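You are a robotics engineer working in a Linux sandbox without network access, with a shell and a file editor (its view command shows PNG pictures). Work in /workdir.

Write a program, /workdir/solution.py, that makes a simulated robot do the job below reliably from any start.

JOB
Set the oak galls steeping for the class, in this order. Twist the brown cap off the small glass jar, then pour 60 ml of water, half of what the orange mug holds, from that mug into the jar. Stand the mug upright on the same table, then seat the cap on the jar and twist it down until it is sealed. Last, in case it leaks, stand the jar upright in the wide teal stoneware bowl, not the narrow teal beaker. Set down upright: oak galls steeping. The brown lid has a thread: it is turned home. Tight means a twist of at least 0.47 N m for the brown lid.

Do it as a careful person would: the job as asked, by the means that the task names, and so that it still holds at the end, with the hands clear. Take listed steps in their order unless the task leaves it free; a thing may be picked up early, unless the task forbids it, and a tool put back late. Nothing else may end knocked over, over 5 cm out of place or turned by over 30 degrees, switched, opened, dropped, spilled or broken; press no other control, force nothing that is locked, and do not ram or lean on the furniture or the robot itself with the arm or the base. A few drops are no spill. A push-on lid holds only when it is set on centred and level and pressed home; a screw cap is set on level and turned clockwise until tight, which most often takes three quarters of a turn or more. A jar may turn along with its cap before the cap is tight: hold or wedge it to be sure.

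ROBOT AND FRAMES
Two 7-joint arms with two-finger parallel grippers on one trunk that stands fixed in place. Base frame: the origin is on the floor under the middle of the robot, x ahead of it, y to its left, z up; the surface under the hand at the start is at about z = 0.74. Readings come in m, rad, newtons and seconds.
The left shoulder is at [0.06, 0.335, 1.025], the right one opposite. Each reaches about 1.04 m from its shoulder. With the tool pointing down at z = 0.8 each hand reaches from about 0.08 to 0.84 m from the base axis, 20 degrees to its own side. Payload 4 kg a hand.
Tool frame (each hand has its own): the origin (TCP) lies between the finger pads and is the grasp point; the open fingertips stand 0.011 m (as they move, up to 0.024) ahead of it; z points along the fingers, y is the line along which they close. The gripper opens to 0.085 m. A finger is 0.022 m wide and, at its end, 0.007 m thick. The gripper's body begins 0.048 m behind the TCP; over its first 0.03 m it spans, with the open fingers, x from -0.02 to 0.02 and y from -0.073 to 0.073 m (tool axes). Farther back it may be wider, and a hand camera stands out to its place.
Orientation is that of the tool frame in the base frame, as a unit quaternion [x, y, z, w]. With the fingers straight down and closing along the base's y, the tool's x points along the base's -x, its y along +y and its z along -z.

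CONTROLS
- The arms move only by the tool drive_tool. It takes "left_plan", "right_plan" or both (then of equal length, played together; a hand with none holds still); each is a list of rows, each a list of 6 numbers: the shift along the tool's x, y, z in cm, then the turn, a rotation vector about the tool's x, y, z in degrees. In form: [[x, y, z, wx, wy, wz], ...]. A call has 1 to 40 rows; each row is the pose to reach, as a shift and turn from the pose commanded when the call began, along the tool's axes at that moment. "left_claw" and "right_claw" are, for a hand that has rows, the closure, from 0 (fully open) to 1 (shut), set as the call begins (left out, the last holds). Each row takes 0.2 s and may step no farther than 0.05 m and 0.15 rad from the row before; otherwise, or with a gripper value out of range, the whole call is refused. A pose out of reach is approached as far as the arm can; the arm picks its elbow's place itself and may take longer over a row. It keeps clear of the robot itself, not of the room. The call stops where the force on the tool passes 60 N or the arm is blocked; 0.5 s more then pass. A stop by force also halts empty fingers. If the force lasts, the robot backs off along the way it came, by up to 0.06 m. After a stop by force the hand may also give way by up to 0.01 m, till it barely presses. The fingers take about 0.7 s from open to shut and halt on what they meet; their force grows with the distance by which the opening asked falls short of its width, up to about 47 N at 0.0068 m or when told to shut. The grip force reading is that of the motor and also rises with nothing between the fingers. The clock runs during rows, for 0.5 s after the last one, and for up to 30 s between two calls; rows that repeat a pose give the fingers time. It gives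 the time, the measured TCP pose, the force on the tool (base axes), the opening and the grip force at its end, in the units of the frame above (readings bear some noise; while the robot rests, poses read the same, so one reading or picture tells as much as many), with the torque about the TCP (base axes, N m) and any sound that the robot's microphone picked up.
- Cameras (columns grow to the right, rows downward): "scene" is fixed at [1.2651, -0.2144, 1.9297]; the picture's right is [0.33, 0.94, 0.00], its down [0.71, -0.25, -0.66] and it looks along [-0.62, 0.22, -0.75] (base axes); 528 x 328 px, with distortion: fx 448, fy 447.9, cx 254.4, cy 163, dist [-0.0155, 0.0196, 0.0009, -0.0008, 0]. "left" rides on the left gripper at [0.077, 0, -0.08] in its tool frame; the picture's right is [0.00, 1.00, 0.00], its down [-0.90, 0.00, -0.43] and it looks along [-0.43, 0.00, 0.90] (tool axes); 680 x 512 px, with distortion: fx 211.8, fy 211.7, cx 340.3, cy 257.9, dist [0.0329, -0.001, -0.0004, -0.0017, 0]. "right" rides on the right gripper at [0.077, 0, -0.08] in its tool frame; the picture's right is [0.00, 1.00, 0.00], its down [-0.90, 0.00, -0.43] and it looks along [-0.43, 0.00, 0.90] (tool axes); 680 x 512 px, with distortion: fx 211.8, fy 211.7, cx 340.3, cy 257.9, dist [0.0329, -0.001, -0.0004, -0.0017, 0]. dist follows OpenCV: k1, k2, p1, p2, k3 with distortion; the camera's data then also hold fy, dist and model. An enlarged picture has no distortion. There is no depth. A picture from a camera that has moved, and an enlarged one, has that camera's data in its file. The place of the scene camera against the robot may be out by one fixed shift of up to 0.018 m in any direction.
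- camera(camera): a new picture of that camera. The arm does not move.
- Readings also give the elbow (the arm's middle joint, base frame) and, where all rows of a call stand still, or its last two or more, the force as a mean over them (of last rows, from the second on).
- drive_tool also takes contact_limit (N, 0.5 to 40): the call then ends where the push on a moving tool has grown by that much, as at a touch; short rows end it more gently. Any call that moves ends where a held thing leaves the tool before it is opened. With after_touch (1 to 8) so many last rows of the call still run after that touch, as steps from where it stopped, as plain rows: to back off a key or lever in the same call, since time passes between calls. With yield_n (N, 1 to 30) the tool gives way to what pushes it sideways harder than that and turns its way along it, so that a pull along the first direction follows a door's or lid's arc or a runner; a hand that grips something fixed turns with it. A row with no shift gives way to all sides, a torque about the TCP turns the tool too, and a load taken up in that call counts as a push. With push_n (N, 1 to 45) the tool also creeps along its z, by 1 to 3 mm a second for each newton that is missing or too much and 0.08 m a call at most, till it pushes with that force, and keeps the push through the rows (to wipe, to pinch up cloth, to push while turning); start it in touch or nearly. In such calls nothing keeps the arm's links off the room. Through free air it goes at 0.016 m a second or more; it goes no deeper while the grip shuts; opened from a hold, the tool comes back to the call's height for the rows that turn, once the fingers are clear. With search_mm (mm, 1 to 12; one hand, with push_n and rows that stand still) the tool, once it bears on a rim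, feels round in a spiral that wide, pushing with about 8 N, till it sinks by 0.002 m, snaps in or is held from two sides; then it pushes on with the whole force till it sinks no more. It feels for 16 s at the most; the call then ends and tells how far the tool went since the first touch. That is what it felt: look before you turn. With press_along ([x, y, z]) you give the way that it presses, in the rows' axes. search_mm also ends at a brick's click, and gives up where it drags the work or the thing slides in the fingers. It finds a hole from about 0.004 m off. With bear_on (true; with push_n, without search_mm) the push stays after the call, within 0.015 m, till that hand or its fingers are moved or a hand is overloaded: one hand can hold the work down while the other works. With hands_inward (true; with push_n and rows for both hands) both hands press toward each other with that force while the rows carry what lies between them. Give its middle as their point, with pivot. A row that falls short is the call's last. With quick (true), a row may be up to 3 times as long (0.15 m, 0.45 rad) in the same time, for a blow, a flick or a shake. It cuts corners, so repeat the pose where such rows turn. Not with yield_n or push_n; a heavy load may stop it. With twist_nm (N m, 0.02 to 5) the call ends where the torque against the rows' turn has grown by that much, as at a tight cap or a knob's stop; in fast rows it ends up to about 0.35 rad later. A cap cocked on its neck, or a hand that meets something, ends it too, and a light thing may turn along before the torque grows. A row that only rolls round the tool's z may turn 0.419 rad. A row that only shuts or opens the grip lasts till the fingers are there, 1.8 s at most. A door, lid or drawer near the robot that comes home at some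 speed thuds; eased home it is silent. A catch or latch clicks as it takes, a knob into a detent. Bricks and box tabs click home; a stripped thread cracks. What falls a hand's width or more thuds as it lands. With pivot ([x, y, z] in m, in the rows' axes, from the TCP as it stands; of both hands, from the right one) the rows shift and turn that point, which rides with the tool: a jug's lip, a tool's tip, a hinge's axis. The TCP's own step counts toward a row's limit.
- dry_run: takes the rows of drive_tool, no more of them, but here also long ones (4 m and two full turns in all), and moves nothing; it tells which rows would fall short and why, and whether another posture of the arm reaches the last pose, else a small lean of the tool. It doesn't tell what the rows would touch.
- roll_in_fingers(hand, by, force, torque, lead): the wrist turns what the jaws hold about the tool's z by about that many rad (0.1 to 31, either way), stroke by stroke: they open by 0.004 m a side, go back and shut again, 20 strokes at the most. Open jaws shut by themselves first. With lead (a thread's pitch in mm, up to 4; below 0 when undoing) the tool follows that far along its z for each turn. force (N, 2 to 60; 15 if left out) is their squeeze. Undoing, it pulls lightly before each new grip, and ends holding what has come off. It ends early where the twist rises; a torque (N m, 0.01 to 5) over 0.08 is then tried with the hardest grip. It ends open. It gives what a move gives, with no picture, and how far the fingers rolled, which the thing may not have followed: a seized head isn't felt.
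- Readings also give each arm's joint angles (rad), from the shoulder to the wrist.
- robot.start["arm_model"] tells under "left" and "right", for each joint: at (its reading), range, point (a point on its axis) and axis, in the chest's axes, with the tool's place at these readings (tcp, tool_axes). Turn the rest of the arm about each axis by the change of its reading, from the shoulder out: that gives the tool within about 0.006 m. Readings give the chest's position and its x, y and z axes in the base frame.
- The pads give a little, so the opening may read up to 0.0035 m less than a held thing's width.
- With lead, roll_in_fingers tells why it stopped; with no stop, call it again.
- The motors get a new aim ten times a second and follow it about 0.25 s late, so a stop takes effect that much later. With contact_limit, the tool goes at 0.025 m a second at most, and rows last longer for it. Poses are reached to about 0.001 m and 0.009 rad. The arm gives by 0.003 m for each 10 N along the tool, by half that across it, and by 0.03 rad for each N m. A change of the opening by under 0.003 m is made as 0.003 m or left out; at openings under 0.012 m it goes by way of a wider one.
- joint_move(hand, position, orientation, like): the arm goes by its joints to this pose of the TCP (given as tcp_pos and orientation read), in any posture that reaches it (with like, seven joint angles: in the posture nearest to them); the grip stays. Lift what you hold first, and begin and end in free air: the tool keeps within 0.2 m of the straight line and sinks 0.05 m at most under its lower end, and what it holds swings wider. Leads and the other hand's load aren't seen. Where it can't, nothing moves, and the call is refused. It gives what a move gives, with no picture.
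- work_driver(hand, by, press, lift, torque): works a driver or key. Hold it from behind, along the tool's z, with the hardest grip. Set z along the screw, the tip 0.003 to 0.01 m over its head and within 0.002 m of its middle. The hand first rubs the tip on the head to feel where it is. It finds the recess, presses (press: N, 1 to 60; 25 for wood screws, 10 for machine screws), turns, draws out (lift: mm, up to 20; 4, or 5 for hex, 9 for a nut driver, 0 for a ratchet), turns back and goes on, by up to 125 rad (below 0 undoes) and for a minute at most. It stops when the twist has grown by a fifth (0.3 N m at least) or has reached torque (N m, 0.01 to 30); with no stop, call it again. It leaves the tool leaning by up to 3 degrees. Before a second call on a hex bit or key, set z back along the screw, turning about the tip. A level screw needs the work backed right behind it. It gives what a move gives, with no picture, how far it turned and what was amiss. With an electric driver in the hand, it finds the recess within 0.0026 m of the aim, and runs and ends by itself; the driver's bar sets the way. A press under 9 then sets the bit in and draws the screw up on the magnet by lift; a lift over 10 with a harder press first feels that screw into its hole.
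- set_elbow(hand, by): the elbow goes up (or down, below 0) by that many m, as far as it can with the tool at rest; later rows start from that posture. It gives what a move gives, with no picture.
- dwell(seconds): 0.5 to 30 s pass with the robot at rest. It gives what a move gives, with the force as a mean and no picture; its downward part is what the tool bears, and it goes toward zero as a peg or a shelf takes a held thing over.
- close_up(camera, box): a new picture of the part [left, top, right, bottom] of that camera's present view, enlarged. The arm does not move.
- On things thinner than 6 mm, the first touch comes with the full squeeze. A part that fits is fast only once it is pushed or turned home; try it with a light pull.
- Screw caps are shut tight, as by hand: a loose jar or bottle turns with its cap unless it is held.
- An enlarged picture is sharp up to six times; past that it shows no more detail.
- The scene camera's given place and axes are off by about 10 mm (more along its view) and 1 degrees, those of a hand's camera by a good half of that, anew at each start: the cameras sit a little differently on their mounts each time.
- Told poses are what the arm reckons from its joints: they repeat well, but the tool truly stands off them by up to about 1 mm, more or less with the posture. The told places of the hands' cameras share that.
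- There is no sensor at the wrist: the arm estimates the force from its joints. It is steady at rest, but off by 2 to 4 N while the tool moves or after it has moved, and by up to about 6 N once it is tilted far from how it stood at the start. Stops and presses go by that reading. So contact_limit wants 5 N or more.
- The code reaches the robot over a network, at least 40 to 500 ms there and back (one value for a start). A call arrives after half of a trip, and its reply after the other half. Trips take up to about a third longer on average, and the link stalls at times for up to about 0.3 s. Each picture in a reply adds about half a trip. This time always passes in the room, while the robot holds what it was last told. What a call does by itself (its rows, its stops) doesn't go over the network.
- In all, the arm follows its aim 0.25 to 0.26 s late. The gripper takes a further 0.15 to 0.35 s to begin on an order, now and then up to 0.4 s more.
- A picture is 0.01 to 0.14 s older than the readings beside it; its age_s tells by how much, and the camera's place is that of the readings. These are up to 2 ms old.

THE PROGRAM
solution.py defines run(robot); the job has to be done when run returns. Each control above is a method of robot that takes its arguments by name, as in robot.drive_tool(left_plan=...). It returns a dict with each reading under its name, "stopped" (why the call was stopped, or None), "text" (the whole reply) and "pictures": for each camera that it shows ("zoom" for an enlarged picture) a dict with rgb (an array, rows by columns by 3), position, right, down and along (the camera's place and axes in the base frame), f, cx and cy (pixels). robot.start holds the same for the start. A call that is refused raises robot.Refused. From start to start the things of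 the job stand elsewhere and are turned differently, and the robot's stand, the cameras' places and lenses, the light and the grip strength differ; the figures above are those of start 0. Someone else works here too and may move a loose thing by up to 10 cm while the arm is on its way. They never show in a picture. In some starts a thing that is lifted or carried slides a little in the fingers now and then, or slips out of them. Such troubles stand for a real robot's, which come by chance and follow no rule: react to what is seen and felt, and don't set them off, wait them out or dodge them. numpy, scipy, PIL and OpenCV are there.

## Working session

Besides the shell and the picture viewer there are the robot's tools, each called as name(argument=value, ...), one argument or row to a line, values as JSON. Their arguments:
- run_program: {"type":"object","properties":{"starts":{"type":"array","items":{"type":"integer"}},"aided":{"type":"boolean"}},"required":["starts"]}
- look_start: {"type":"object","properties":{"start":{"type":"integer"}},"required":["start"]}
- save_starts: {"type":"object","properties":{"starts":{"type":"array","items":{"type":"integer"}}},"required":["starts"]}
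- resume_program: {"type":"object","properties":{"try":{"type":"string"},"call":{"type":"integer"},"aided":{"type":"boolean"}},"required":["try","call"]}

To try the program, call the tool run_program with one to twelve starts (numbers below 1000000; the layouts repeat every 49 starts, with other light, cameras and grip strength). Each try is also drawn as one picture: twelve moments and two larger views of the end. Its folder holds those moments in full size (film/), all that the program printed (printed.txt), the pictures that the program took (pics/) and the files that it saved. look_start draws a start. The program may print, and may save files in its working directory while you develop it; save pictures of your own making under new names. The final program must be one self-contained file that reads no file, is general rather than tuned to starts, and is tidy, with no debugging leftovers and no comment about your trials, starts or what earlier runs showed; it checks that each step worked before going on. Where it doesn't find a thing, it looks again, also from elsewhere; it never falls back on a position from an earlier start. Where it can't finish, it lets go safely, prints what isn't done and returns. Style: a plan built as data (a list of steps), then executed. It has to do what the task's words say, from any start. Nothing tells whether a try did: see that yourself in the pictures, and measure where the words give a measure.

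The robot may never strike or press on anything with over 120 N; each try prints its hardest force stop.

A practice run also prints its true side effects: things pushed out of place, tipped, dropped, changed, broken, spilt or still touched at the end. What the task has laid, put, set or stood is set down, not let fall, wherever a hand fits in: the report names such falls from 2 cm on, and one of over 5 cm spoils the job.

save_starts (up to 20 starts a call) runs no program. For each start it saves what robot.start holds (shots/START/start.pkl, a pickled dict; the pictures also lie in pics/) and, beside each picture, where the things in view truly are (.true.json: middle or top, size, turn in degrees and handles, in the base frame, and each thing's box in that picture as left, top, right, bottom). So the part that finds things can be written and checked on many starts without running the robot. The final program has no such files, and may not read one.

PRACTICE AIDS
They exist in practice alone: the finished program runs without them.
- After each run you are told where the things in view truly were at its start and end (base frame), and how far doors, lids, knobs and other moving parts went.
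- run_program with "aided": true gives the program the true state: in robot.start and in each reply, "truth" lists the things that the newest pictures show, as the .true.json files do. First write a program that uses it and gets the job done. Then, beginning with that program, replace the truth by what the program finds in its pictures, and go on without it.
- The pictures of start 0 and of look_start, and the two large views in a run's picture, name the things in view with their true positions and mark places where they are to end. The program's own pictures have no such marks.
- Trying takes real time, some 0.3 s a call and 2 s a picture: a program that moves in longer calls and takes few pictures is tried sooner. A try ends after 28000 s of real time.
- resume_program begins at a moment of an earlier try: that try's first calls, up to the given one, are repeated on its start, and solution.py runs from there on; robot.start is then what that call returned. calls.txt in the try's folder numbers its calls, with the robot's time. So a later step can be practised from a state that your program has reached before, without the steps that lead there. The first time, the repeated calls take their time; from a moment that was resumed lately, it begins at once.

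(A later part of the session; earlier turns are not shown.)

```bash
cd /workdir && sed -n 1,480p solution.py
```

```text
"""Set the oak galls steeping: uncap the jar, pour 60 ml from the mug into it, seal it and stand it in the bowl.

The right hand works the cap and carries the jar. The left hand holds the jar against the twist and works the mug.
Everything is found with the hand cameras. Lengths are in metres, angles in degrees and volumes in millilitres.
"""
import copy
import itertools
from collections import namedtuple
from contextlib import contextmanager

import cv2
import numpy as np
from numpy.linalg import norm
from scipy.ndimage import gaussian_filter1d
from scipy.optimize import least_squares
from scipy.spatial.transform import Rotation

# ---------------------------------------------------------------- The job and its things

DOSE = 60
DOSE_TOLERANCE = 6
OVERTILT = 4.8              # a brisk pour is cut off before it dribbles, so it tilts this much past the final level
SEALING_TORQUE = 0.8        # N m; the job asks for 0.47 at least
THREAD_PITCH = 0.003

# A thing is known by a level circle on it, its rim. `edges` are the colour changes on the way out across that rim.
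# `reach` is how far it sticks out from its axis; `sweep` is the same with the hand that carries it.
ANY_CHANGE, TO_ORANGE, FROM_PINK = None, (1, 0, -1), (-1, 2, -1)
Thing = namedtuple("Thing", "name rim_z rim_radius edges reach sweep grip_z width")
CAPPED_JAR = Thing("jar", 0.8405, 0.0293, [ANY_CHANGE], 0.035, 0.055, 0.8485, 0.059)
OPEN_JAR = Thing("jar", 0.8235, 0.0297, [FROM_PINK], 0.035, 0.085, 0.800, 0.069)
CAP = Thing("cap", 0.755, 0.0293, [ANY_CHANGE], 0.030, 0.055, 0.7625, 0.059)
MUG = Thing("mug", 0.835, 0.0384, [TO_ORANGE, ANY_CHANGE], 0.078, 0.085, 0.810, 0.0775)
BOWL = Thing("bowl", 0.830, 0.0675, [ANY_CHANGE], 0.070, None, None, None)

TABLE_Z = 0.74
JAR_MOUTH_Z = 0.838
CAP_SEAT_Z = 0.8515         # the height of the hand when the cap in it rests on the start of the thread
BOWL_FLOOR = 0.007
MUG_BORE = 0.034
MUG_FLOOR_Z = 0.7475

WORK_AREA = np.array([[0.30, -0.33], [0.49, 0.30]])     # the clear strip of table in front of the robot
WORK_SPOTS = np.array(list(itertools.product(*(np.arange(low, high, 0.02) for low, high in WORK_AREA.T))))
CLUTTER_CORNER = np.array([0.60, -0.10])                # easel and yarn stand beyond it and to its left
JAR_STATION = np.array([0.477, 0.05])
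MUG_STATION = np.array([0.335, 0.10])
HANDLE_HEADING = 150
CAP_YAW = -40               # the right hand carries the cap at this yaw and tightens it from there
STROKE = 100

SHOULDER = np.array([0.06, 0.335, 1.025])
HOVER = 0.11                # a hand waits and looks from this far above its grip
MUG_GAP = 0.065             # from this far behind its grip the hand is clear of the mug's handle
SKIM = 0.018                # things are carried this far above the table where there is a free way
SAG = 0.016                 # by this much a thing may have slid down in the fingers
SAFE_Z = 0.92               # an empty hand clears all things of the job from here up
VIEWPOINTS = [              # x, y, z, yaw and lean of the left hand for wide pictures; the right hand mirrors them
    (0.46, 0.27, 1.05, 40, -20),
    (0.38, 0.14, 1.08, 25, 0),
    (0.42, 0.12, 1.00, 110, 20),
    (0.43, 0.10, 1.04, 200, -10),
    (0.42, 0.27, 1.00, 290, 15),
]


class Setback(Exception):
    """A step did not go as planned and may be tried again."""


def heading(degrees):
    return np.stack([np.cos(np.radians(degrees)), np.sin(np.radians(degrees))], -1)


def bearing(vector):
    return np.degrees(np.arctan2(vector[1], vector[0]))


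def wrap(degrees, period=360):
    return (degrees + period / 2) % period - period / 2


def unit(vectors):
    return vectors / norm(vectors, axis=-1, keepdims=True)


def at_height(xy, z):
    """Points from level positions and heights that broadcast against each other."""
    return np.stack(np.broadcast_arrays(xy[..., 0], xy[..., 1], z), -1)


def grid(low, high, step):
    return np.stack(np.meshgrid(np.arange(low[0], high[0], step), np.arange(low[1], high[1], step), indexing="ij"), -1)


# ---------------------------------------------------------------- Seeing

class View:
    """A picture with the geometry of its camera, corrected for how the camera really sits on its mount."""

    def __init__(self, picture, mount_error=np.zeros(6)):
        axes = np.array([picture["right"], picture["down"], picture["along"]]).T
        self.rgb = picture["rgb"].astype(np.float32)
        self.origin = picture["position"] + axes @ mount_error[:3]
        self.axes = axes @ Rotation.from_rotvec(mount_error[3:]).as_matrix()
        self.focal = np.array([picture["f"], picture.get("fy", picture["f"])])
        self.centre = np.array([picture["cx"], picture["cy"]])
        self.distortion = picture.get("dist", np.zeros(5))

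    def carried(self, start, end):
        """The same picture, with its camera moved along as the hand goes from one pose to the other."""
        view, turn = copy.copy(self), turn_of(end) * turn_of(start).inv()
        view.origin, view.axes = end[:3] + turn.apply(self.origin - start[:3]), turn.as_matrix() @ self.axes
        return view

    def pixels(self, points):
        local = (points - self.origin) @ self.axes
        x, y = np.moveaxis(np.clip(local[..., :2] / np.maximum(local[..., 2:], 1e-3), -2.5, 2.5), -1, 0)
        k1, k2, p1, p2, k3 = self.distortion
        r2 = x * x + y * y
        gain = 1 + r2 * (k1 + r2 * (k2 + r2 * k3))
        bent = x * gain + 2 * p1 * x * y + p2 * (r2 + 2 * x * x), y * gain + p1 * (r2 + 2 * y * y) + 2 * p2 * x * y
        return np.stack(bent, -1) * self.focal + self.centre

    def colours(self, points):
        """The colours seen at an array of points; black outside the picture."""
        where = self.pixels(points).astype(np.float32).reshape(len(points), -1, 2)
        return cv2.remap(self.rgb, where, None, cv2.INTER_LINEAR).reshape(points.shape)

    def tones(self, points):
        """Colours on a scale on which the grain is about even from dark to bright."""
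        return np.sqrt(self.colours(points) + 4)


def landmarks(view):
    """Features of the picture as if seen from straight above: their rays in the camera's axes, and signatures."""
    step = 0.0015
    points = at_height(grid(view.origin - 0.6, view.origin + 0.6, step), TABLE_Z)
    image = cv2.cvtColor(view.colours(points), cv2.COLOR_RGB2GRAY)
    inside = cv2.erode(np.uint8(image > 0), np.ones((15, 15)))
    sift = cv2.SIFT_create(4000, contrastThreshold=0.01, enable_precise_upscale=True)
    keys, signatures = sift.detectAndCompute(np.uint8(image), inside)
    rays = (points[0, 0] + step * np.array([(key.pt[1], key.pt[0], 0) for key in keys]) - view.origin) @ view.axes
    return unit(rays), np.sqrt(signatures)


def calibrate(pictures):
    """The shift and turn of a hand camera on its mount with which the rays to the same landmarks meet."""
    views = [View(picture) for picture in pictures]
    rays, signatures = zip(*map(landmarks, views))
    matches = [(i, j, rays[i][best.queryIdx], rays[j][best.trainIdx])
               for i, j in itertools.combinations(range(len(views)), 2)
               for best, second in cv2.BFMatcher().knnMatch(signatures[i], signatures[j], k=2)
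               if best.distance < 0.85 * second.distance]
    first, second, ray_a, ray_b = map(np.array, zip(*matches))
    off_the_hand = norm(ray_a - ray_b, axis=1) > 0.03
    told_origins, told_axes = np.array([view.origin for view in views]), np.array([view.axes for view in views])

    def meet(error):
        """By what angle the two rays of each match miss each other, and at what height they come closest."""
        origins, axes = told_origins + told_axes @ error[:3], told_axes @ Rotation.from_rotvec(error[3:]).as_matrix()
        a, b = np.einsum("nij,nj->ni", axes[first], ray_a), np.einsum("nij,nj->ni", axes[second], ray_b)
        base, normal = origins[second] - origins[first], np.cross(a, b)
        miss = (normal * base).sum(1) / np.hypot(norm(np.cross(base, a), axis=1), norm(np.cross(base, b), axis=1))
        distance = (np.cross(base, b) * normal).sum(1) / (normal * normal).sum(1)
        return miss, origins[first, 2] + distance * a[:, 2]

    error, usual = np.zeros(6), np.array([0.01, 0.01, 0.02, 0.02, 0.02, 0.02])
    for noise in (0.02, 0.008, 0.003, 0.0015, 0.0015):
        miss, height = meet(error)
        good = off_the_hand & (abs(miss) < 4 * noise) & (height > -0.3) & (height < 1.0)
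        error = least_squares(lambda e: np.r_[meet(e)[0][good] / noise, e / usual], error,
                              x_scale=usual, loss="cauchy").x
    if good.sum() < 100:
        raise Setback("the pictures have too little in common to calibrate a camera")
    return error


def rim_evidence(view, thing, places, step):
    """For each place of a grid, how well the edges around it line up to the thing's rim: about 1 at best."""
    colours = view.colours(at_height(places, thing.rim_z))
    seen = cv2.erode(np.uint8(colours.max(-1) > 0), np.ones((9, 9)))
    gx, gy = np.gradient(cv2.GaussianBlur(np.sqrt(colours + 4), (0, 0), 0.8), axis=(0, 1))
    size = int(thing.rim_radius / step) + 5
    x, y = np.mgrid[-size:size + 1, -size:size + 1]
    band = np.exp(-0.5 * ((np.hypot(x, y) - thing.rim_radius / step) / 0.9) ** 2)

    def agreement(edge):
        if edge is ANY_CHANGE:
            power = cv2.GaussianBlur((gx * gx + gy * gy).sum(-1), (0, 0), 1)
            order, slope = 2, ((gx + 1j * gy) ** 2).sum(-1) / (power + 0.02)
        else:
            order, slope = 1, (gx + 1j * gy) @ edge
            slope /= np.hypot(abs(slope), 0.1)
        ring = band / band.sum() * np.exp(1j * order * np.arctan2(y, x))
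        return cv2.filter2D(slope.real * seen, -1, ring.real) + cv2.filter2D(slope.imag * seen, -1, ring.imag)

    return np.mean([agreement(edge) for edge in thing.edges], 0)


def best_place(evidence, places, taken):
    """The free place with the most evidence; None if none is convincing."""
    free = (places - CLUTTER_CORNER).min(-1) < 0.05
    for other in taken:
        free &= norm(places - other, axis=-1) > 0.06
    best = np.unravel_index((evidence * free).argmax(), free.shape)
    return places[best] if free[best] and evidence[best] > 0.5 else None


def locate_roughly(views, thing, taken):
    """Where on the table several wide views agree that the thing stands."""
    places = grid((0.15, -0.55), (0.88, 0.50), 0.002)
    evidence = [cv2.dilate(rim_evidence(view, thing, places, 0.002), np.ones((3, 3))) for view in views]
    agreed = np.sort(evidence, 0)[-max(2, len(views) // 3):].mean(0)
    return best_place(cv2.GaussianBlur(agreed, (0, 0), 1), places, taken)


def fit_rim(view, thing, centre):
    """The centre and the apparent radius of the rim, from the sharpest edge along each of its spokes."""
    spokes, radius, edge = heading(np.arange(0, 360, 3)), thing.rim_radius, thing.edges[0]
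    for band in (0.004, 0.0025, 0.002):
        radii = radius + np.arange(-band - 0.001, band + 0.001, 0.0001)
        tones = view.tones(at_height(centre + spokes[:, None] * radii[:, None], thing.rim_z))
        change = np.gradient(cv2.GaussianBlur(tones, (0, 0), sigmaX=3, sigmaY=0.7), axis=1)[:, 10:-10]
        strength = norm(change, axis=-1) if edge is ANY_CHANGE else change @ edge
        rim = centre + spokes * radii[10 + strength.argmax(1), None]
        *centre, radius = least_squares(lambda c: norm(rim - c[:2], axis=1) - c[2], np.r_[centre, radius],
                                        x_scale=0.001, loss="cauchy", f_scale=0.0005).x
    return np.array(centre), radius


def locate(view, thing, near, taken):
    """The exact place of the thing in a close view; None if it is not there."""
    places = grid(near - 0.15, near + 0.15, 0.001)
    rough = best_place(rim_evidence(view, thing, places, 0.001), places, taken)
    return None if rough is None else fit_rim(view, thing, rough)[0]


def handle_heading(views, centre):
    """The way the mug's handle points: where the outline of a warm-coloured, bent tube fits the edges best."""
    bend = heading(np.linspace(-70, 85, 24)) * (0.0265, 0.029) + (0.0437, 0.7964)
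    spine = at_height(centre + heading(np.arange(360))[:, None] * bend[:, :1], bend[:, 1])
    scores = []
    for view in views:
        sight = unit(spine - view.origin)
        across = unit(np.cross(np.gradient(spine, axis=1), sight))
        outline = np.concatenate([spine + 0.0065 * across, spine - 0.0065 * across], 1)
        steps = [0.0015 * np.tile(way, (1, 2, 1)) for way in (across, np.cross(across, sight))]
        crosswise, lengthwise = (((view.tones(outline + s) - view.tones(outline - s)) ** 2).sum(-1) for s in steps)
        rays = outline - view.origin
        past_rim = view.origin + rays * (MUG.rim_z - view.origin[2]) / rays[..., 2:]
        visible = norm(past_rim[..., :2] - centre, axis=-1) > MUG.rim_radius + 0.003
        red, green, blue = np.moveaxis(np.tile(view.tones(spine), (1, 2, 1)), -1, 0)
        fit = (crosswise - lengthwise) / (crosswise + lengthwise + 0.3) * (red > 1.1 * blue) * (green > blue)
        scores.append((fit * visible).sum(1) / np.sqrt(visible.sum(1) + 1))
    return float(gaussian_filter1d(np.sort(scores, 0)[-3:].mean(0), 1.5, mode="wrap").argmax())


def water_in_mug(view, centre):
    """The volume in the mug, from the height at which its warm-toned far wall gives way to grey water."""
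    centre, radius = fit_rim(view, MUG, centre)
    far_wall = heading(bearing(centre - view.origin[:2]) + np.arange(-40, 41)) * MUG_BORE * radius / MUG.rim_radius
    heights = np.arange(0.82, MUG_FLOOR_Z, -0.0001)
    warmth = np.log(view.colours(at_height(centre + far_wall, heights[:, None])) + 10).mean(1) @ (1, -0.5, -0.5)
    level = heights[gaussian_filter1d(warmth, 8, order=1).argmin()]
    return 1e6 * np.pi * MUG_BORE ** 2 * (level - MUG_FLOOR_Z)


# ---------------------------------------------------------------- Poses and planning
# A pose is [x, y, z, yaw, lean, tip]. With all angles 0 the fingers point down and close along y. Yaw turns the hand
# about the vertical and counts whole turns, lean swings it about the closing line, and tip rolls it sideways.

def pose(xy, z, yaw, lean=0, tip=0):
    return np.array([*xy, z, yaw, lean, tip], float)


def turn_of(stance):
    return Rotation.from_euler("ZXY", [stance[3], stance[5], 180 + stance[4]], degrees=True)


def raised(stance, by):
    return stance + [0, 0, by, 0, 0, 0]


def backed(stance, by):
    return stance - np.r_[turn_of(stance).apply([0, 0, by]), 0, 0, 0]


def apart(one, other, distance, angle):
    return norm((one - other)[:3]) > distance or norm((one - other)[3:]) > angle


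def between(start, goal, step=0.04, turn=7):
    """Evenly spaced poses that lead from the start to the goal."""
    count = max(1, norm((goal - start)[:3]) / step, abs((goal - start)[3:]).sum() / turn)
    return list(np.linspace(start, goal, int(np.ceil(count)) + 1)[1:])


def through(stops, step):
    """Poses that lead from the first stop through all the others."""
    return [p for start, end in zip(stops, stops[1:]) if apart(start, end, 0.002, 1) for p in between(start, end, step)]


def in_reach(side, stance):
    """Whether the arm on that side (1 left, -1 right) takes the pose with some play in its elbow and wrist."""
    wrist = backed(stance, 0.31)[:3] - SHOULDER * (1, side, 1)
    return 0.255 < norm(wrist) < 0.71 and 25 < side * (stance[3] - bearing(wrist)) < 335


def crowding(stance, others):
    """A cost for how near the fingers, knuckles and camera come to the clutter and to other things."""
    half = np.array([(0, 0.055, 0), (0, 0.08, -0.04), (0.1, 0.04, -0.06)])
    points = stance[:3] + turn_of(stance).apply(np.r_[half, half * (1, -1, 1)])
    depths = [(points[:, :2] - CLUTTER_CORNER).min(1) + 0.06]
    depths += [(reach + 0.02 - norm(points[:, :2] - place, axis=1)) * (points[:, 2] < 0.86) for place, reach in others]
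    return ((np.maximum(depths, 0) / 0.05) ** 2).sum()


def route(start, goal, sweep, others):
    """The corners of the shortest way along the table that keeps clear of the other things, if there is one."""
    way_in, way_out = np.clip([start, goal], *WORK_AREA)
    ways = [[start, way_in, via, way_out, goal] for via in [(way_in + way_out) / 2, *WORK_SPOTS]]
    for way in sorted(ways, key=lambda way: norm(np.diff(way, axis=0), axis=1).sum()):
        points = np.concatenate(np.linspace(way[:-1], way[1:], 20))
        if all(norm(points - place, axis=1).min() > min(sweep + reach, norm(start - place), norm(goal - place)) - 0.002
               for place, reach in others):
            return way
    return []


def tilt_that_keeps(volume):
    """The tilt at which the mug holds just that volume."""
    x, tilts = np.linspace(-MUG_BORE, MUG_BORE, 400), np.linspace(85, 0, 400)
    strips = 2 * np.sqrt(MUG_BORE ** 2 - x ** 2) * (x[1] - x[0])
    depths = MUG.rim_z - MUG_FLOOR_Z - np.outer(np.tan(np.radians(tilts)), MUG_BORE - x)
    return np.interp(volume, 1e6 * np.maximum(depths, 0) @ strips, tilts)


def pouring_pose(grip, mug, jar, tilt, ahead=0):
    """The pose that tilts the gripped mug with its lip over the jar's mouth, as low as the hand clears the jar."""
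    forward = heading(grip[3] - 90)
    lip_in_hand = turn_of(grip).inv().apply(at_height(mug + MUG.rim_radius * forward, MUG.rim_z) - grip[:3])
    lip = at_height(jar + (ahead - 0.002) * forward,
                    JAR_MOUTH_Z + np.interp(tilt, [0, 30, 45, 60, 74], [0.115, 0.095, 0.062, 0.037, 0.030]))
    stance = np.r_[lip, grip[3:5], tilt]
    stance[:3] -= turn_of(stance).apply(lip_in_hand)
    return stance


# ---------------------------------------------------------------- Moving

class Arm:
    """One arm with its gripper and camera."""

    def __init__(self, robot, name, readings):
        self.robot, self.name, self.readings = robot, name, readings
        self.side = 1 if name == "left" else -1
        self.home = pose((0.40, 0.36 * self.side), 1.05, 130 * self.side)
        self.rough_yaw = 0
        self.mount_error = np.zeros(6)
        self.load = None
        self.first_view, self.first_pose = View(robot.start["pictures"][name]), self.pose

    def call(self, control, **arguments):
        reply = getattr(self.robot, control)(**arguments)
        self.readings.update(reply)
        return reply

    def reading(self, name):
        return np.array(self.readings[f"{self.name}_{name}"])

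    @property
    def pose(self):
        yaw, tip, lean = Rotation.from_quat(self.reading("orientation")).as_euler("ZXY", degrees=True)
        return np.r_[self.reading("tcp_pos"), self.rough_yaw + wrap(yaw - self.rough_yaw), wrap(lean - 180), tip]

    def unwind(self):
        """Goes home with the elbow up and the wrist in the middle of its range, whatever the posture was."""
        posture = [0, 0.35, 0, 1.4, 0, 1.4, self.side * np.pi - np.radians(self.home[3])]
        self.call("joint_move", hand=self.name, position=self.home[:3].tolist(),
                  orientation=turn_of(self.home).as_quat().tolist(), like=posture)
        self.rough_yaw = self.home[3]

    def play(self, poses, **options):
        """Drives through the poses; returns whether the arm got to their end without a stop."""
        for first in range(0, len(poses), 40):
            chunk, here, back = poses[first:first + 40], self.pose[:3], turn_of(self.pose).inv()
            rows = [[*100 * back.apply(p[:3] - here), *(back * turn_of(p)).as_rotvec(degrees=True)] for p in chunk]
            reply = self.call("drive_tool", **{f"{self.name}_plan": np.array(rows).tolist()}, **options)
            self.rough_yaw = chunk[len(chunk) // 2 if reply["stopped"] else -1][3]
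            if reply["stopped"] or apart(self.pose, chunk[-1], 0.012, 4):
                return False
        return True

    def follow(self, poses, **options):
        if not self.play(poses, **options):
            raise Setback(f"the {self.name} arm stopped short ({self.readings['stopped'] or 'out of reach'})")

    def move(self, goal, step=0.04):
        self.follow(between(self.pose, goal, step))

    def rise_to(self, z):
        self.move(raised(self.pose, z - self.pose[2]), step=0.018)

    def feel(self, goal, step=0.005):
        """Moves slowly until the hand meets something; returns how far short of the goal that stopped it."""
        return 0 if self.play(between(self.pose, goal, step), contact_limit=8) else norm((self.pose - goal)[:3])

    def approach(self, goal):
        """Moves to the goal through what should be free air, and withdraws if it is not."""
        start = self.pose
        if self.feel(goal) > 0.002:
            self.move(start, step=0.015)
            raise Setback(f"something is in the way of the {self.name} hand")

    def travel(self, goal):
        """Goes to a pose above the table by way of the free air over the work area."""
        stops = [self.pose, goal]
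        if norm((goal - self.pose)[:2]) > 0.03 or abs(goal[3] - self.pose[3]) > 15:
            high = [raised(stop, max(0, SAFE_Z - stop[2])) for stop in stops]
            stops[1:1] = [high[0], *(np.r_[min(stop[0], 0.47), stop[1:]] for stop in high), high[1]]
        self.follow(through(stops, 0.02 if self.load else 0.04))

    def open_to(self, opening):
        claw = float(np.clip((0.0855 - opening) / 0.087, 0, 1))
        self.play([self.pose] * 2, **{f"{self.name}_claw": claw})

    def grip(self, thing):
        """Closes on the thing with full force, but only so far that the fingers would not shut without it."""
        self.open_to(thing.width - 0.012)
        self.load = thing
        self.check_load()

    def holds(self, thing):
        return self.load is thing and abs(self.reading("grip_width") - thing.width) < 0.003

    def check_load(self):
        if not self.holds(self.load):
            raise Setback(f"the {self.name} hand has no proper hold on the {self.load.name}")

    def release(self):
        self.open_to(0.0855)
        self.load = None

    def twist(self, to_yaw, turn, **options):
        """Turns the hand about the vertical and follows the cap's thread; returns whether it got there."""
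        change = to_yaw - self.pose[3]
        goal = self.pose + [0, 0, THREAD_PITCH * change / 360, change, 0, 0]
        return self.play(between(self.pose, goal, turn=turn), **options)

    def regrip_cap(self, yaw):
        self.open_to(CAP.width + 0.013)
        self.move(pose(self.pose[:2], self.pose[2], yaw))
        self.grip(CAP)

    def scan(self, offset):
        """Wide pictures of this arm's side of the table from several places and angles."""
        pictures, lean_kept = [], self.pose[4] if self.load else 0
        for x, y, z, yaw, lean in VIEWPOINTS:
            self.travel(pose((x - offset, (y + offset) * self.side), z + offset, yaw * self.side,
                             lean_kept if self.load else lean))
            pictures.append(self.call("camera", camera=self.name)["pictures"][self.name])
        self.travel(pose(self.home[:2], *self.home[2:4], lean_kept))
        return pictures

    def close_up(self, thing, place, grip=None):
        """An enlarged view of the thing's rim. A held thing is shown as if the hand were still at its grip."""
        stance = self.pose if grip is None else grip
        outline = at_height(place + (thing.rim_radius + 0.055) * heading(np.arange(0, 360, 30)), thing.rim_z)
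        pixels = self.first_view.carried(self.first_pose, stance).pixels(outline)
        box = np.clip([pixels.min(0), pixels.max(0)], 0, self.first_view.rgb.shape[1::-1]).astype(int)
        picture = self.call("close_up", camera=self.name, box=box.ravel().tolist())["pictures"]["zoom"]
        return View(picture, self.mount_error).carried(self.pose, stance)


# ---------------------------------------------------------------- The steps

class Job:
    """The steps of the job, and what is known about the table so far."""
```

```bash
cd /workdir && sed -n 481,1000p solution.py
```

```text
    def __init__(self, robot):
        readings = dict(robot.start)
        self.left, self.right = Arm(robot, "left", readings), Arm(robot, "right", readings)
        self.offsets = itertools.cycle([0, 0, 0.03, 0.05])
        self.place = {}
        self.jar = CAPPED_JAR
        self.handle = None
        self.water_at_first = None
        self.dosed = False

    # Looking

    def others(self, thing):
        """The place and reach of each of the other things on the table."""
        return [(self.place[other.name], other.reach) for other in (MUG, BOWL, CAP, self.jar)
                if other.name != thing.name and other.name in self.place]

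    def taken(self, thing):
        """The places of the other things, apart from one that the thing shares, as the jar does with the bowl."""
        own = self.place.get(thing.name, np.inf)
        return [place for place, _ in self.others(thing) if norm(place - own) > 0.04]

    def find(self, thing, views):
        place = locate_roughly(views, thing, self.taken(thing))
        if place is None:
            raise Setback(f"the {thing.name} is not to be seen")
        self.place[thing.name] = place
        if thing is MUG:
            self.handle = handle_heading(views, place)

    def glance(self, arm, thing):
        """Measures the thing from where the hand is; returns its place (None if it is not there) and the view."""
        view = arm.close_up(thing, self.place[thing.name])
        return locate(view, thing, self.place[thing.name], self.taken(thing)), view

    def confirm(self, arm, thing):
        """Checks that the thing has stayed in its place, and returns that place as seen now."""
        found, _ = self.glance(arm, thing)
        if found is None or norm(found - self.place[thing.name]) > 0.006:
            raise Setback(f"the {thing.name} is no longer where it was")
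        return found

    def inspect(self, arm, thing, viewpoint):
        """Measures the thing from viewpoint(), which follows its place, until two looks agree; returns the view."""
        self.make_way_for(arm)
        for _ in range(4):
            arm.travel(viewpoint())
            found, view = self.glance(arm, thing)
            if found is None:
                offset, arms = next(self.offsets), (arm, self.other_than(arm))
                self.find(thing, [View(picture, each.mount_error) for each in arms for picture in each.scan(offset)])
                continue
            agreed = norm(found - self.place[thing.name]) < 0.008
            self.place[thing.name] = found
            if thing is MUG:
                expected, self.handle = self.handle, handle_heading([view], found)
                agreed &= abs(wrap(self.handle - expected)) < 10
            if agreed:
                return view
        raise Setback(f"the looks at the {thing.name} do not agree")

    def survey(self):
        """Calibrates both hand cameras and finds the things in their pictures."""
        self.place, views = {}, []
        for arm in (self.left, self.right):
            arm.unwind()
        for arm in (self.left, self.right):
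            pictures = arm.scan(next(self.offsets))
            arm.mount_error = calibrate(pictures)
            views += [View(picture, arm.mount_error) for picture in pictures]
        for thing in (MUG, BOWL, self.jar):
            self.find(thing, views)

    # Carrying

    def other_than(self, arm):
        return self.left if arm is self.right else self.right

    def make_way_for(self, arm):
        other = self.other_than(arm)
        other.travel(other.home)

    def stances(self, arm, thing, goal):
        """The best poses to take the thing from above and to set it down at the goal; the mug turns to its heading."""
        start, others = self.place[thing.name], self.others(thing)
        if thing is MUG:
            turn = wrap(HANDLE_HEADING - self.handle)
            turns = [turn, turn - np.copysign(360, turn)]
        else:
            turns = range(-90, 91, 30)
        options = []
        for yaw, lean, turn in itertools.product(arm.side * np.arange(-30, 400, 10), (0, -20, 20), turns):
            pick, put = pose(start, thing.grip_z, yaw, lean), pose(goal, thing.grip_z, yaw + turn, lean)
            askew = abs(wrap(yaw - self.handle, 180)) if thing is MUG else 0
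            if askew <= 40 and all(in_reach(arm.side, raised(p, by)) for p in (pick, put) for by in (0, HOVER)):
                effort = abs(turn) / 500 + abs(lean) / 50 + askew / 200 + abs(yaw - arm.pose[3]) / 500
                options.append((crowding(pick, others) + crowding(put, others) + effort, pick, put))
        if not options:
            raise Setback(f"the {arm.name} arm cannot reach the {thing.name} or its goal")
        return min(options, key=lambda option: option[0])[1:]

    @contextmanager
    def carrying(self, arm, thing, goal):
        """Takes the thing from above and lets it go afterwards; after a setback it is first set down safely."""
        self.inspect(arm, thing, lambda: raised(self.stances(arm, thing, goal)[0], HOVER))
        pick, put = self.stances(arm, thing, goal)
        arm.travel(raised(pick, HOVER))
        arm.approach(pick)
        try:
            arm.grip(thing)
            yield pick, put
        except Setback:
            if arm.holds(thing) and arm.pose[2] > pick[2] + SKIM + 0.005:
                arm.rise_to(pick[2] + HOVER)
                arm.travel(raised(pick, HOVER))
            if arm.holds(thing):
                arm.feel(raised(arm.pose, pick[2] - arm.pose[2]))
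            raise
        finally:
            self.place[thing.name] = arm.pose[:2]
            arm.release()
            arm.rise_to(thing.grip_z + HOVER)

    def low_way(self, thing, pick, put):
        """Poses that carry the thing just clear of the table; none if there is no free way."""
        corners = route(pick[:2], put[:2], thing.sweep, self.others(thing))
        yaws = pick[3] + (put[3] - pick[3]) * np.array([0, 0, 0.5, 1, 1])
        return through([pick, *(pose(xy, pick[2] + SKIM, yaw, pick[4]) for xy, yaw in zip(corners, yaws))], 0.015)

    def shift(self, arm, thing, goal):
        """Moves the thing to the goal: just clear of the table where there is a way, else over the other things."""
        with self.carrying(arm, thing, goal) as (pick, put):
            way = self.low_way(thing, pick, put)
            if way:
                arm.follow(way)
            else:
                arm.rise_to(pick[2] + HOVER)
                arm.check_load()
                arm.travel(raised(put, HOVER))
            arm.check_load()
            if arm.feel(put) > SAG:
                raise Setback(f"the {thing.name} met something on its way down")

    def stations(self):
        """Where jar and mug stand for the work: side by side in reach of both hands, and clear of the bowl."""
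        for aside in np.arange(0, 0.15, 0.02):
            stations = np.array([JAR_STATION, MUG_STATION]) + (0, aside)
            if norm(stations - self.place["bowl"], axis=1).min() > 0.16:
                break
        return stations

    def misplaced(self):
        """Those of mug and jar that, as far as is known, are not at their stations."""
        jar_station, mug_station = self.stations()
        turned = abs(wrap(self.handle - HANDLE_HEADING)) > 15 and not self.dosed
        mug_off = norm(self.place["mug"] - mug_station) > 0.02 or turned
        return [MUG] * bool(mug_off) + [self.jar] * bool(norm(self.place["jar"] - jar_station) > 0.015)

    def check_arranged(self):
        if self.misplaced():
            raise Setback(f"the {self.misplaced()[0].name} is not at its station")

    def arrange(self):
        """Brings mug and jar to their stations; the jar gives way first if it blocks the mug."""
        jar_station, mug_station = self.stations()
        mug, bowl = self.place["mug"], self.place["bowl"]
        jar_arm = self.right if self.jar is CAPPED_JAR else self.left

        def room(jar):
            return norm(jar - np.array([mug, mug_station, bowl]), axis=1).min()

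        def lets_mug_by(jar):
            others = [(jar, self.jar.reach), (bowl, BOWL.reach)]
            return norm(jar - mug_station) > 0.125 and route(mug, mug_station, MUG.sweep, others)

        if MUG in self.misplaced():
            if not lets_mug_by(self.place["jar"]):
                spots = sorted([jar_station, *WORK_SPOTS], key=lambda spot: norm(spot - jar_station))
                good = (spot for spot in spots if room(spot) > 0.14 and lets_mug_by(spot))
                self.shift(jar_arm, self.jar, next(good, max(spots, key=room)))
            self.shift(self.left, MUG, mug_station)
            self.inspect_mug()
        if self.misplaced() == [self.jar]:
            self.shift(jar_arm, self.jar, jar_station)
        self.check_arranged()

    # Working at the stations

    def over_jar(self):
        return pose(self.place["jar"], CAPPED_JAR.grip_z + HOVER, CAP_YAW)

    def over_cap(self):
        return pose(self.place["cap"], CAP.grip_z + HOVER, CAP_YAW)

    def inspect_mug(self):
        return self.inspect(self.left, MUG, lambda: pose(self.place["mug"], MUG.grip_z + HOVER, HANDLE_HEADING - 90))

    def water(self):
        """The volume in the mug, as the middle one of readings from three sides."""
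        arm, views = self.left, [self.inspect_mug()]
        for yaw in arm.pose[3] + np.array([30, 60]):
            arm.travel(pose(arm.pose[:2], arm.pose[2], yaw))
            views.append(arm.close_up(MUG, self.place["mug"]))
        return np.median([water_in_mug(view, self.place["mug"]) for view in views])

    @contextmanager
    def beside(self, grip, gap):
        """Keeps the left hand ready, a gap behind a grip from the side, and withdraws it afterwards."""
        arm, ready = self.left, backed(grip, gap)
        upright = pose(ready[:2], 0.96, ready[3])
        arm.travel(upright)
        arm.move(raised(ready, 0.12))
        try:
            arm.approach(ready)
            yield
        finally:
            if arm.load:
                arm.release()
            if arm.pose[2] < ready[2] + 0.01:
                arm.move(ready, step=0.01)
            arm.move(raised(ready, 0.12), step=0.03)
            arm.move(upright)

    @contextmanager
    def jar_held(self):
        """Holds the jar's body with the left hand. The right hand starts above it and ends empty and clear."""
        self.inspect_mug()
        self.inspect(self.right, self.jar, self.over_jar)
        self.check_arranged()
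        self.make_way_for(self.left)
        grip = backed(pose(self.place["jar"], 0.779, 270, -60), 0.008)
        with self.beside(grip, 0.05):
            try:
                self.right.travel(self.over_jar())
                self.confirm(self.right, self.jar)
                self.left.approach(grip)
                self.left.grip(OPEN_JAR)
                self.place["jar"] = self.confirm(self.right, self.jar)
                yield
            finally:
                if self.jar is OPEN_JAR and self.right.load:
                    self.lay_cap_down()
                self.right.release()
                self.right.travel(self.right.home)

    def awkwardness(self, spot):
        """A cost for the cap's place: it should lie to the right of the jar, as near as leaves room for the hand."""
        room = min(norm(spot - place) - reach for place, reach in self.others(CAP))
        return 5 * max(0, 0.11 - room) + 10 * max(0, spot[1] + 0.07) + norm(spot - self.place["jar"])

    def cap_place(self):
        return min(WORK_SPOTS, key=self.awkwardness)

    def carry_cap(self, place, z):
        """Takes the cap over jar and bowl to that place and height; returns whether it is still in the fingers."""
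        arm, clear_z = self.right, CAP_SEAT_Z + 0.028
        stops = [arm.pose, *(pose(xy, clear_z, CAP_YAW) for xy in (arm.pose[:2], place)), pose(place, z, CAP_YAW)]
        return arm.holds(CAP) and arm.play(through(stops, 0.02)) and arm.holds(CAP)

    def lay_cap_down(self):
        self.place["cap"] = self.cap_place()
        if self.carry_cap(self.place["cap"], CAP.grip_z + SKIM):
            self.right.feel(pose(self.place["cap"], CAP.grip_z - 0.001, CAP_YAW))

    def unscrew(self):
        """With the jar held and the right hand around the cap: twists the cap off and lifts it."""
        arm = self.right
        for _ in range(5):
            arm.regrip_cap(CAP_YAW - STROKE)
            if not arm.twist(CAP_YAW, turn=7):
                raise Setback("the cap does not turn")
        seat = arm.pose
        stuck = arm.feel(raised(seat, 0.026)) > 0.002
        arm.check_load()
        if stuck:
            arm.move(seat, step=0.005)
            raise Setback("the cap has not come free")
        self.jar = OPEN_JAR

    def uncap(self):
        """Takes the cap off the jar and checks that it then lies on the table."""
        if self.jar is CAPPED_JAR:
            self.arrange()
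            with self.jar_held():
                self.right.approach(raised(self.over_jar(), -HOVER))
                self.unscrew()
        self.inspect(self.right, CAP, self.over_cap)

    def unhook(self, grip):
        """Lets the mug go and draws the finger out of its handle, lower down each time that the mug comes along."""
        arm = self.left
        arm.release()
        for lower in (0, 0.003, 0.006, 0.009):
            arm.feel(raised(grip, -lower))
            arm.move(backed(raised(grip, -lower), MUG_GAP), step=0.01)
            found, _ = self.glance(arm, MUG)
            if found is not None and norm(found - arm.pose[:2]) > 0.8 * MUG_GAP:
                return

    def pour_once(self, water, keep):
        """Takes the mug with one finger through its handle, pours all but `keep` and stands it where it stood."""
        mug, jar, arm = self.place["mug"], self.place["jar"], self.left
        grip = backed(pose(mug, 0.793, self.handle - 90, 75), 0.003)
        brink = tilt_that_keeps(water) - 5

        def tilts(start, end, step, ahead=0):
            count = int(np.ceil(abs(end - start) / step)) + 1
            return [pouring_pose(grip, mug, jar, tilt, ahead) for tilt in np.linspace(start, end, count)[1:]]

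        def check_hold(rim, tolerance):
            arm.check_load()
            found = locate(arm.close_up(MUG, mug, grip), MUG._replace(edges=[ANY_CHANGE]), mug, [])
            if found is None or norm(found - rim) > tolerance:
                raise Setback("the mug is out of place in the fingers")
            return found

        self.right.travel(pose(jar + (-0.04, -0.22), 0.98, -15))
        with self.beside(grip, MUG_GAP):
            self.confirm(arm, MUG)
            self.confirm(self.right, OPEN_JAR)
            arm.approach(grip)
            try:
                arm.grip(MUG)
                last_drop, rim = tilt_that_keeps(keep) + OVERTILT + arm.pose[5], check_hold(mug, 0.012)
                arm.move(raised(grip, 0.12), step=0.015)
                arm.check_load()
                arm.move(pouring_pose(grip, mug, jar, 0), step=0.015)
                check_hold(rim, 0.006)
                arm.follow(tilts(0, brink, 3))
                check_hold(rim, 0.006)
                self.confirm(self.right, OPEN_JAR)
                flow = tilts(brink, last_drop, 4)
                arm.follow(flow + flow[-1:] * 3 + tilts(last_drop, brink - 12, 8, ahead=0.01))
            finally:
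                if arm.pose[5] > 3:
                    arm.play(tilts(arm.pose[5], 0, 3))
                if norm((arm.pose - grip)[:2]) > 0.005:
                    arm.play(between(arm.pose, raised(grip, 0.12), step=0.015))
                arm.feel(raised(grip, -0.001))
                self.unhook(grip)

    def pour(self):
        """Pours until the level in the mug shows that the jar has had its dose."""
        for _ in range(5):
            water = self.water()
            self.water_at_first = self.water_at_first or water
            poured = self.water_at_first - water
            if poured >= DOSE - DOSE_TOLERANCE:
                self.dosed = True
                print(f"Poured {poured:.0f} ml of {self.water_at_first:.0f} ml, by the level in the mug.")
                return
            self.inspect(self.right, self.jar, self.over_jar)
            if self.misplaced():
                self.arrange()
            else:
                self.pour_once(water, keep=max(5, self.water_at_first - DOSE))
        raise Setback("the jar has not had its dose yet")

    def seat_cap(self):
        """Takes the cap from the table and lowers it onto the neck, where it must rest on the start of the thread."""
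        arm = self.right
        arm.travel(self.over_cap())
        arm.approach(pose(self.confirm(arm, CAP), CAP.grip_z, CAP_YAW))
        del self.place["cap"]
        arm.grip(CAP)
        seat = pose(self.place["jar"], CAP_SEAT_Z, CAP_YAW)
        if not self.carry_cap(self.place["jar"], CAP_SEAT_Z + 0.022):
            raise Setback("the cap has not reached the jar")
        arm.feel(raised(seat, -0.008), step=0.002)
        if arm.pose[2] > seat[2] + 0.004:
            arm.play([arm.pose] * 2, push_n=8, search_mm=5)
        if abs(arm.pose[2] - seat[2]) > 0.004 or not arm.holds(CAP):
            raise Setback("the cap does not settle on the neck")
        arm.move(raised(arm.pose, -0.001))
        self.jar = CAPPED_JAR

    def screw_down(self):
        """Turns the cap clockwise, stroke by stroke, until it resists; returns how far it turned."""
        arm, turned = self.right, 0
        for _ in range(7):
            free = arm.twist(CAP_YAW - STROKE, turn=2.6, twist_nm=SEALING_TORQUE)
            turned += CAP_YAW - arm.pose[3]
            if not free:
                return turned
            arm.regrip_cap(CAP_YAW)
        raise Setback("the cap does not get tight")

    def seal(self):
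        """Seats the cap and tightens it until a fresh grip no longer turns it."""
        arm = self.right
        self.arrange()
        if self.jar is OPEN_JAR:
            self.inspect(arm, CAP, self.over_cap)
            if self.awkwardness(self.place["cap"]) > self.awkwardness(self.cap_place()) + 0.05:
                self.shift(arm, CAP, self.cap_place())
                self.inspect(arm, CAP, self.over_cap)
        with self.jar_held():
            if self.jar is OPEN_JAR:
                self.seat_cap()
                if self.screw_down() < 150:
                    self.unscrew()
                    raise Setback("the cap jammed on its thread")
            else:
                arm.approach(raised(self.over_jar(), -HOVER))
            for _ in range(3):
                arm.regrip_cap(CAP_YAW)
                if self.screw_down() < 20:
                    self.left.check_load()
                    return
            raise Setback("the cap does not stay tight")

    def stand_in_bowl(self):
        """Carries the jar low up to the bowl, lifts it over the rim and lowers it until it stands."""
        arm, jar, lift = self.right, CAPPED_JAR, BOWL_FLOOR + HOVER
        self.inspect(arm, BOWL, lambda: raised(self.stances(arm, jar, self.place["bowl"])[1], lift))
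        with self.carrying(arm, jar, self.place["bowl"]) as (pick, put):
            way = self.low_way(jar, pick, put)
            arm.follow(list(itertools.takewhile(lambda p: norm((p - put)[:2]) > BOWL.reach + jar.sweep, way)))
            arm.rise_to(put[2] + lift)
            arm.move(raised(put, lift), step=0.02)
            arm.check_load()
            self.confirm(arm, BOWL)
            if arm.feel(raised(put, BOWL_FLOOR - 0.002)) > SAG:
                raise Setback("the jar met something on its way into the bowl")
            arm.check_load()
        self.confirm(arm, BOWL)
        self.confirm(arm, jar._replace(rim_z=jar.rim_z + BOWL_FLOOR))

    def clear_hands(self):
        for arm in (self.left, self.right):
            arm.travel(arm.home)


# ---------------------------------------------------------------- The plan

Step = namedtuple("Step", "what action tries")
PLAN = [
    Step("find the jar, the mug and the bowl", Job.survey, 3),
    Step("set mug and jar side by side", Job.arrange, 8),
    Step("twist the cap off the jar", Job.uncap, 4),
    Step("pour 60 ml into the jar and stand the mug upright", Job.pour, 8),
    Step("seat the cap and twist it tight", Job.seal, 5),
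    Step("stand the jar in the bowl", Job.stand_in_bowl, 5),
]
WITHDRAWAL = Step("take the hands clear", Job.clear_hands, 3)


def succeeds(step, job, refusal):
    for _ in range(step.tries):
        try:
            step.action(job)
            return True
        except (Setback, refusal) as trouble:
            print(f"Setback in '{step.what}': {trouble}")
    return False


def run(robot):
    job = Job(robot)
    remaining = list(itertools.dropwhile(lambda step: succeeds(step, job, robot.Refused), PLAN))
    if not succeeds(WITHDRAWAL, job, robot.Refused):
        remaining.append(WITHDRAWAL)
    if remaining:
        print("Not done: " + "; ".join(step.what for step in remaining) + ".")
    else:
        print("The oak galls are steeping.")
```

View /workdir/runs/058_start259/film.png

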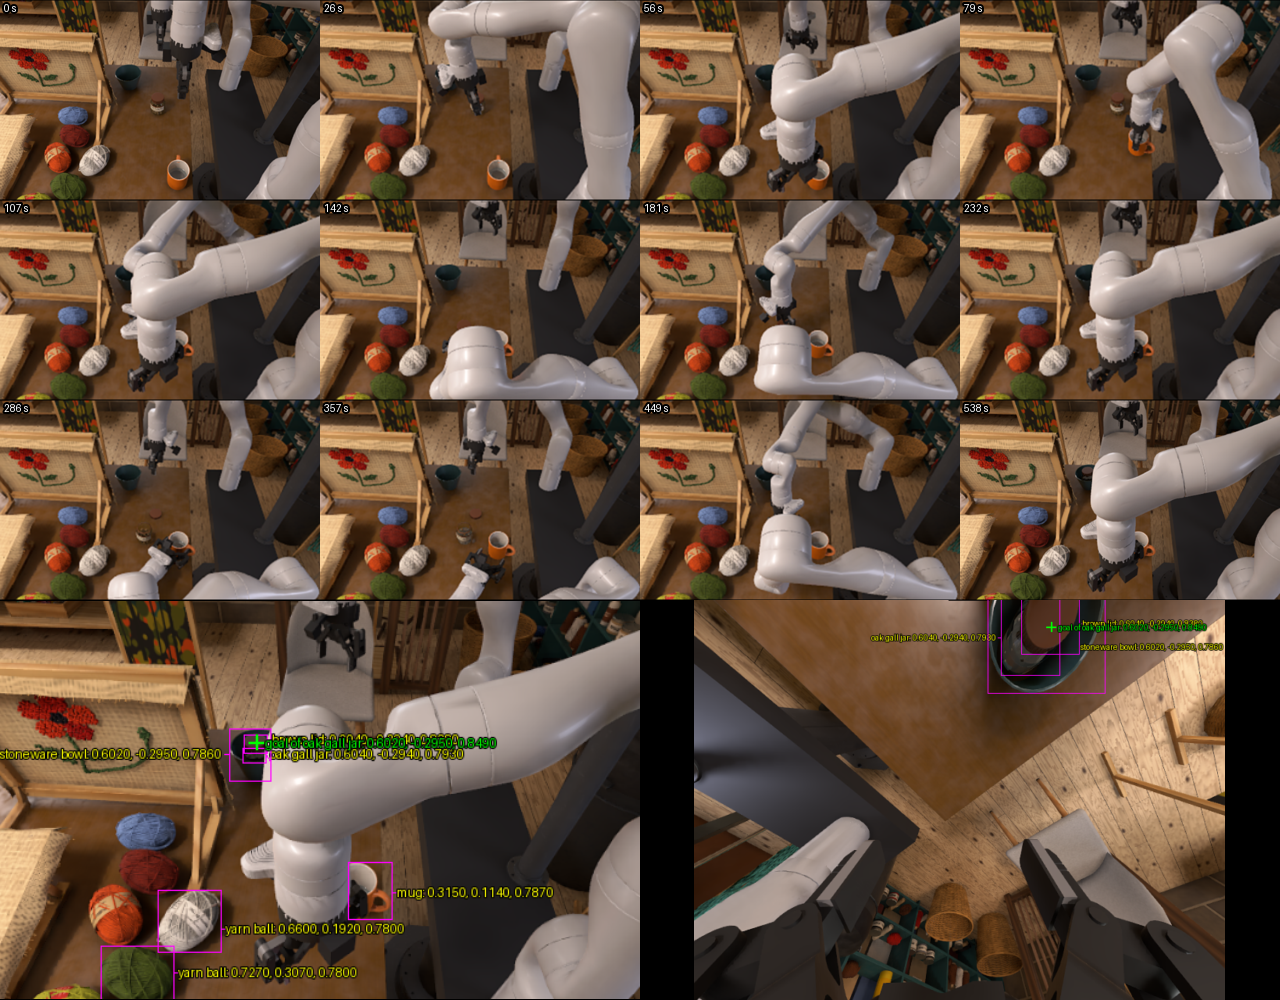

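```bash
cd /workdir && for d in runs/058_*; do echo "== $d"; cat $d/printed.txt; cmp $d/solution.py solution.py; done; for d in runs/052_*; do echo "== $d"; cat $d/printed.txt; done
```

```text
== runs/058_start197
Poured 60 ml of 119 ml, by the level in the mug.
The oak galls are steeping.
== runs/058_start213
Poured 58 ml of 121 ml, by the level in the mug.
The oak galls are steeping.
== runs/058_start224
Poured 63 ml of 117 ml, by the level in the mug.
The oak galls are steeping.
== runs/058_start241
Poured 60 ml of 119 ml, by the level in the mug.
The oak galls are steeping.
== runs/058_start247
Poured 59 ml of 119 ml, by the level in the mug.
The oak galls are steeping.
== runs/058_start252
Poured 57 ml of 121 ml, by the level in the mug.
The oak galls are steeping.
== runs/058_start259
Setback in 'pour 60 ml into the jar and stand the mug upright': the mug is out of place in the fingers
Poured 61 ml of 119 ml, by the level in the mug.
The oak galls are steeping.
== runs/058_start264
Poured 61 ml of 119 ml, by the level in the mug.
The oak galls are steeping.
== runs/058_start276
Poured 58 ml of 120 ml, by the level in the mug.
The oak galls are steeping.
== runs/058_start283
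Poured 58 ml of 121 ml, by the level in the mug.
The oak galls are steeping.
== runs/058_start297
Poured 60 ml of 119 ml, by the level in the mug.
The oak galls are steeping.
== runs/058_start311
Poured 58 ml of 120 ml, by the level in the mug.
The oak galls are steeping.
== runs/052_start1000
Poured 63 ml of 117 ml, by the level in the mug.
The oak galls are steeping.
== runs/052_start115
Setback in 'set mug and jar side by side': the mug met something on its way down
Poured 59 ml of 119 ml, by the level in the mug.
The oak galls are steeping.
== runs/052_start119
Poured 57 ml of 120 ml, by the level in the mug.
The oak galls are steeping.
== runs/052_start131
Poured 62 ml of 119 ml, by the level in the mug.
The oak galls are steeping.
== runs/052_start136
Poured 57 ml of 121 ml, by the level in the mug.
The oak galls are steeping.
== runs/052_start140
Poured 61 ml of 118 ml, by the level in the mug.
The oak galls are steeping.
== runs/052_start142
Poured 59 ml of 121 ml, by the level in the mug.
The oak galls are steeping.
== runs/052_start146
Poured 59 ml of 120 ml, by the level in the mug.
The oak galls are steeping.
== runs/052_start2003
Poured 63 ml of 117 ml, by the level in the mug.
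The oak galls are steeping.
== runs/052_start3017
Poured 58 ml of 121 ml, by the level in the mug.
The oak galls are steeping.
== runs/052_start40021
Poured 61 ml of 121 ml, by the level in the mug.
The oak galls are steeping.
== runs/052_start500033
Setback in 'set mug and jar side by side': the mug met something on its way down
Poured 60 ml of 119 ml, by the level in the mug.
The oak galls are steeping.
```

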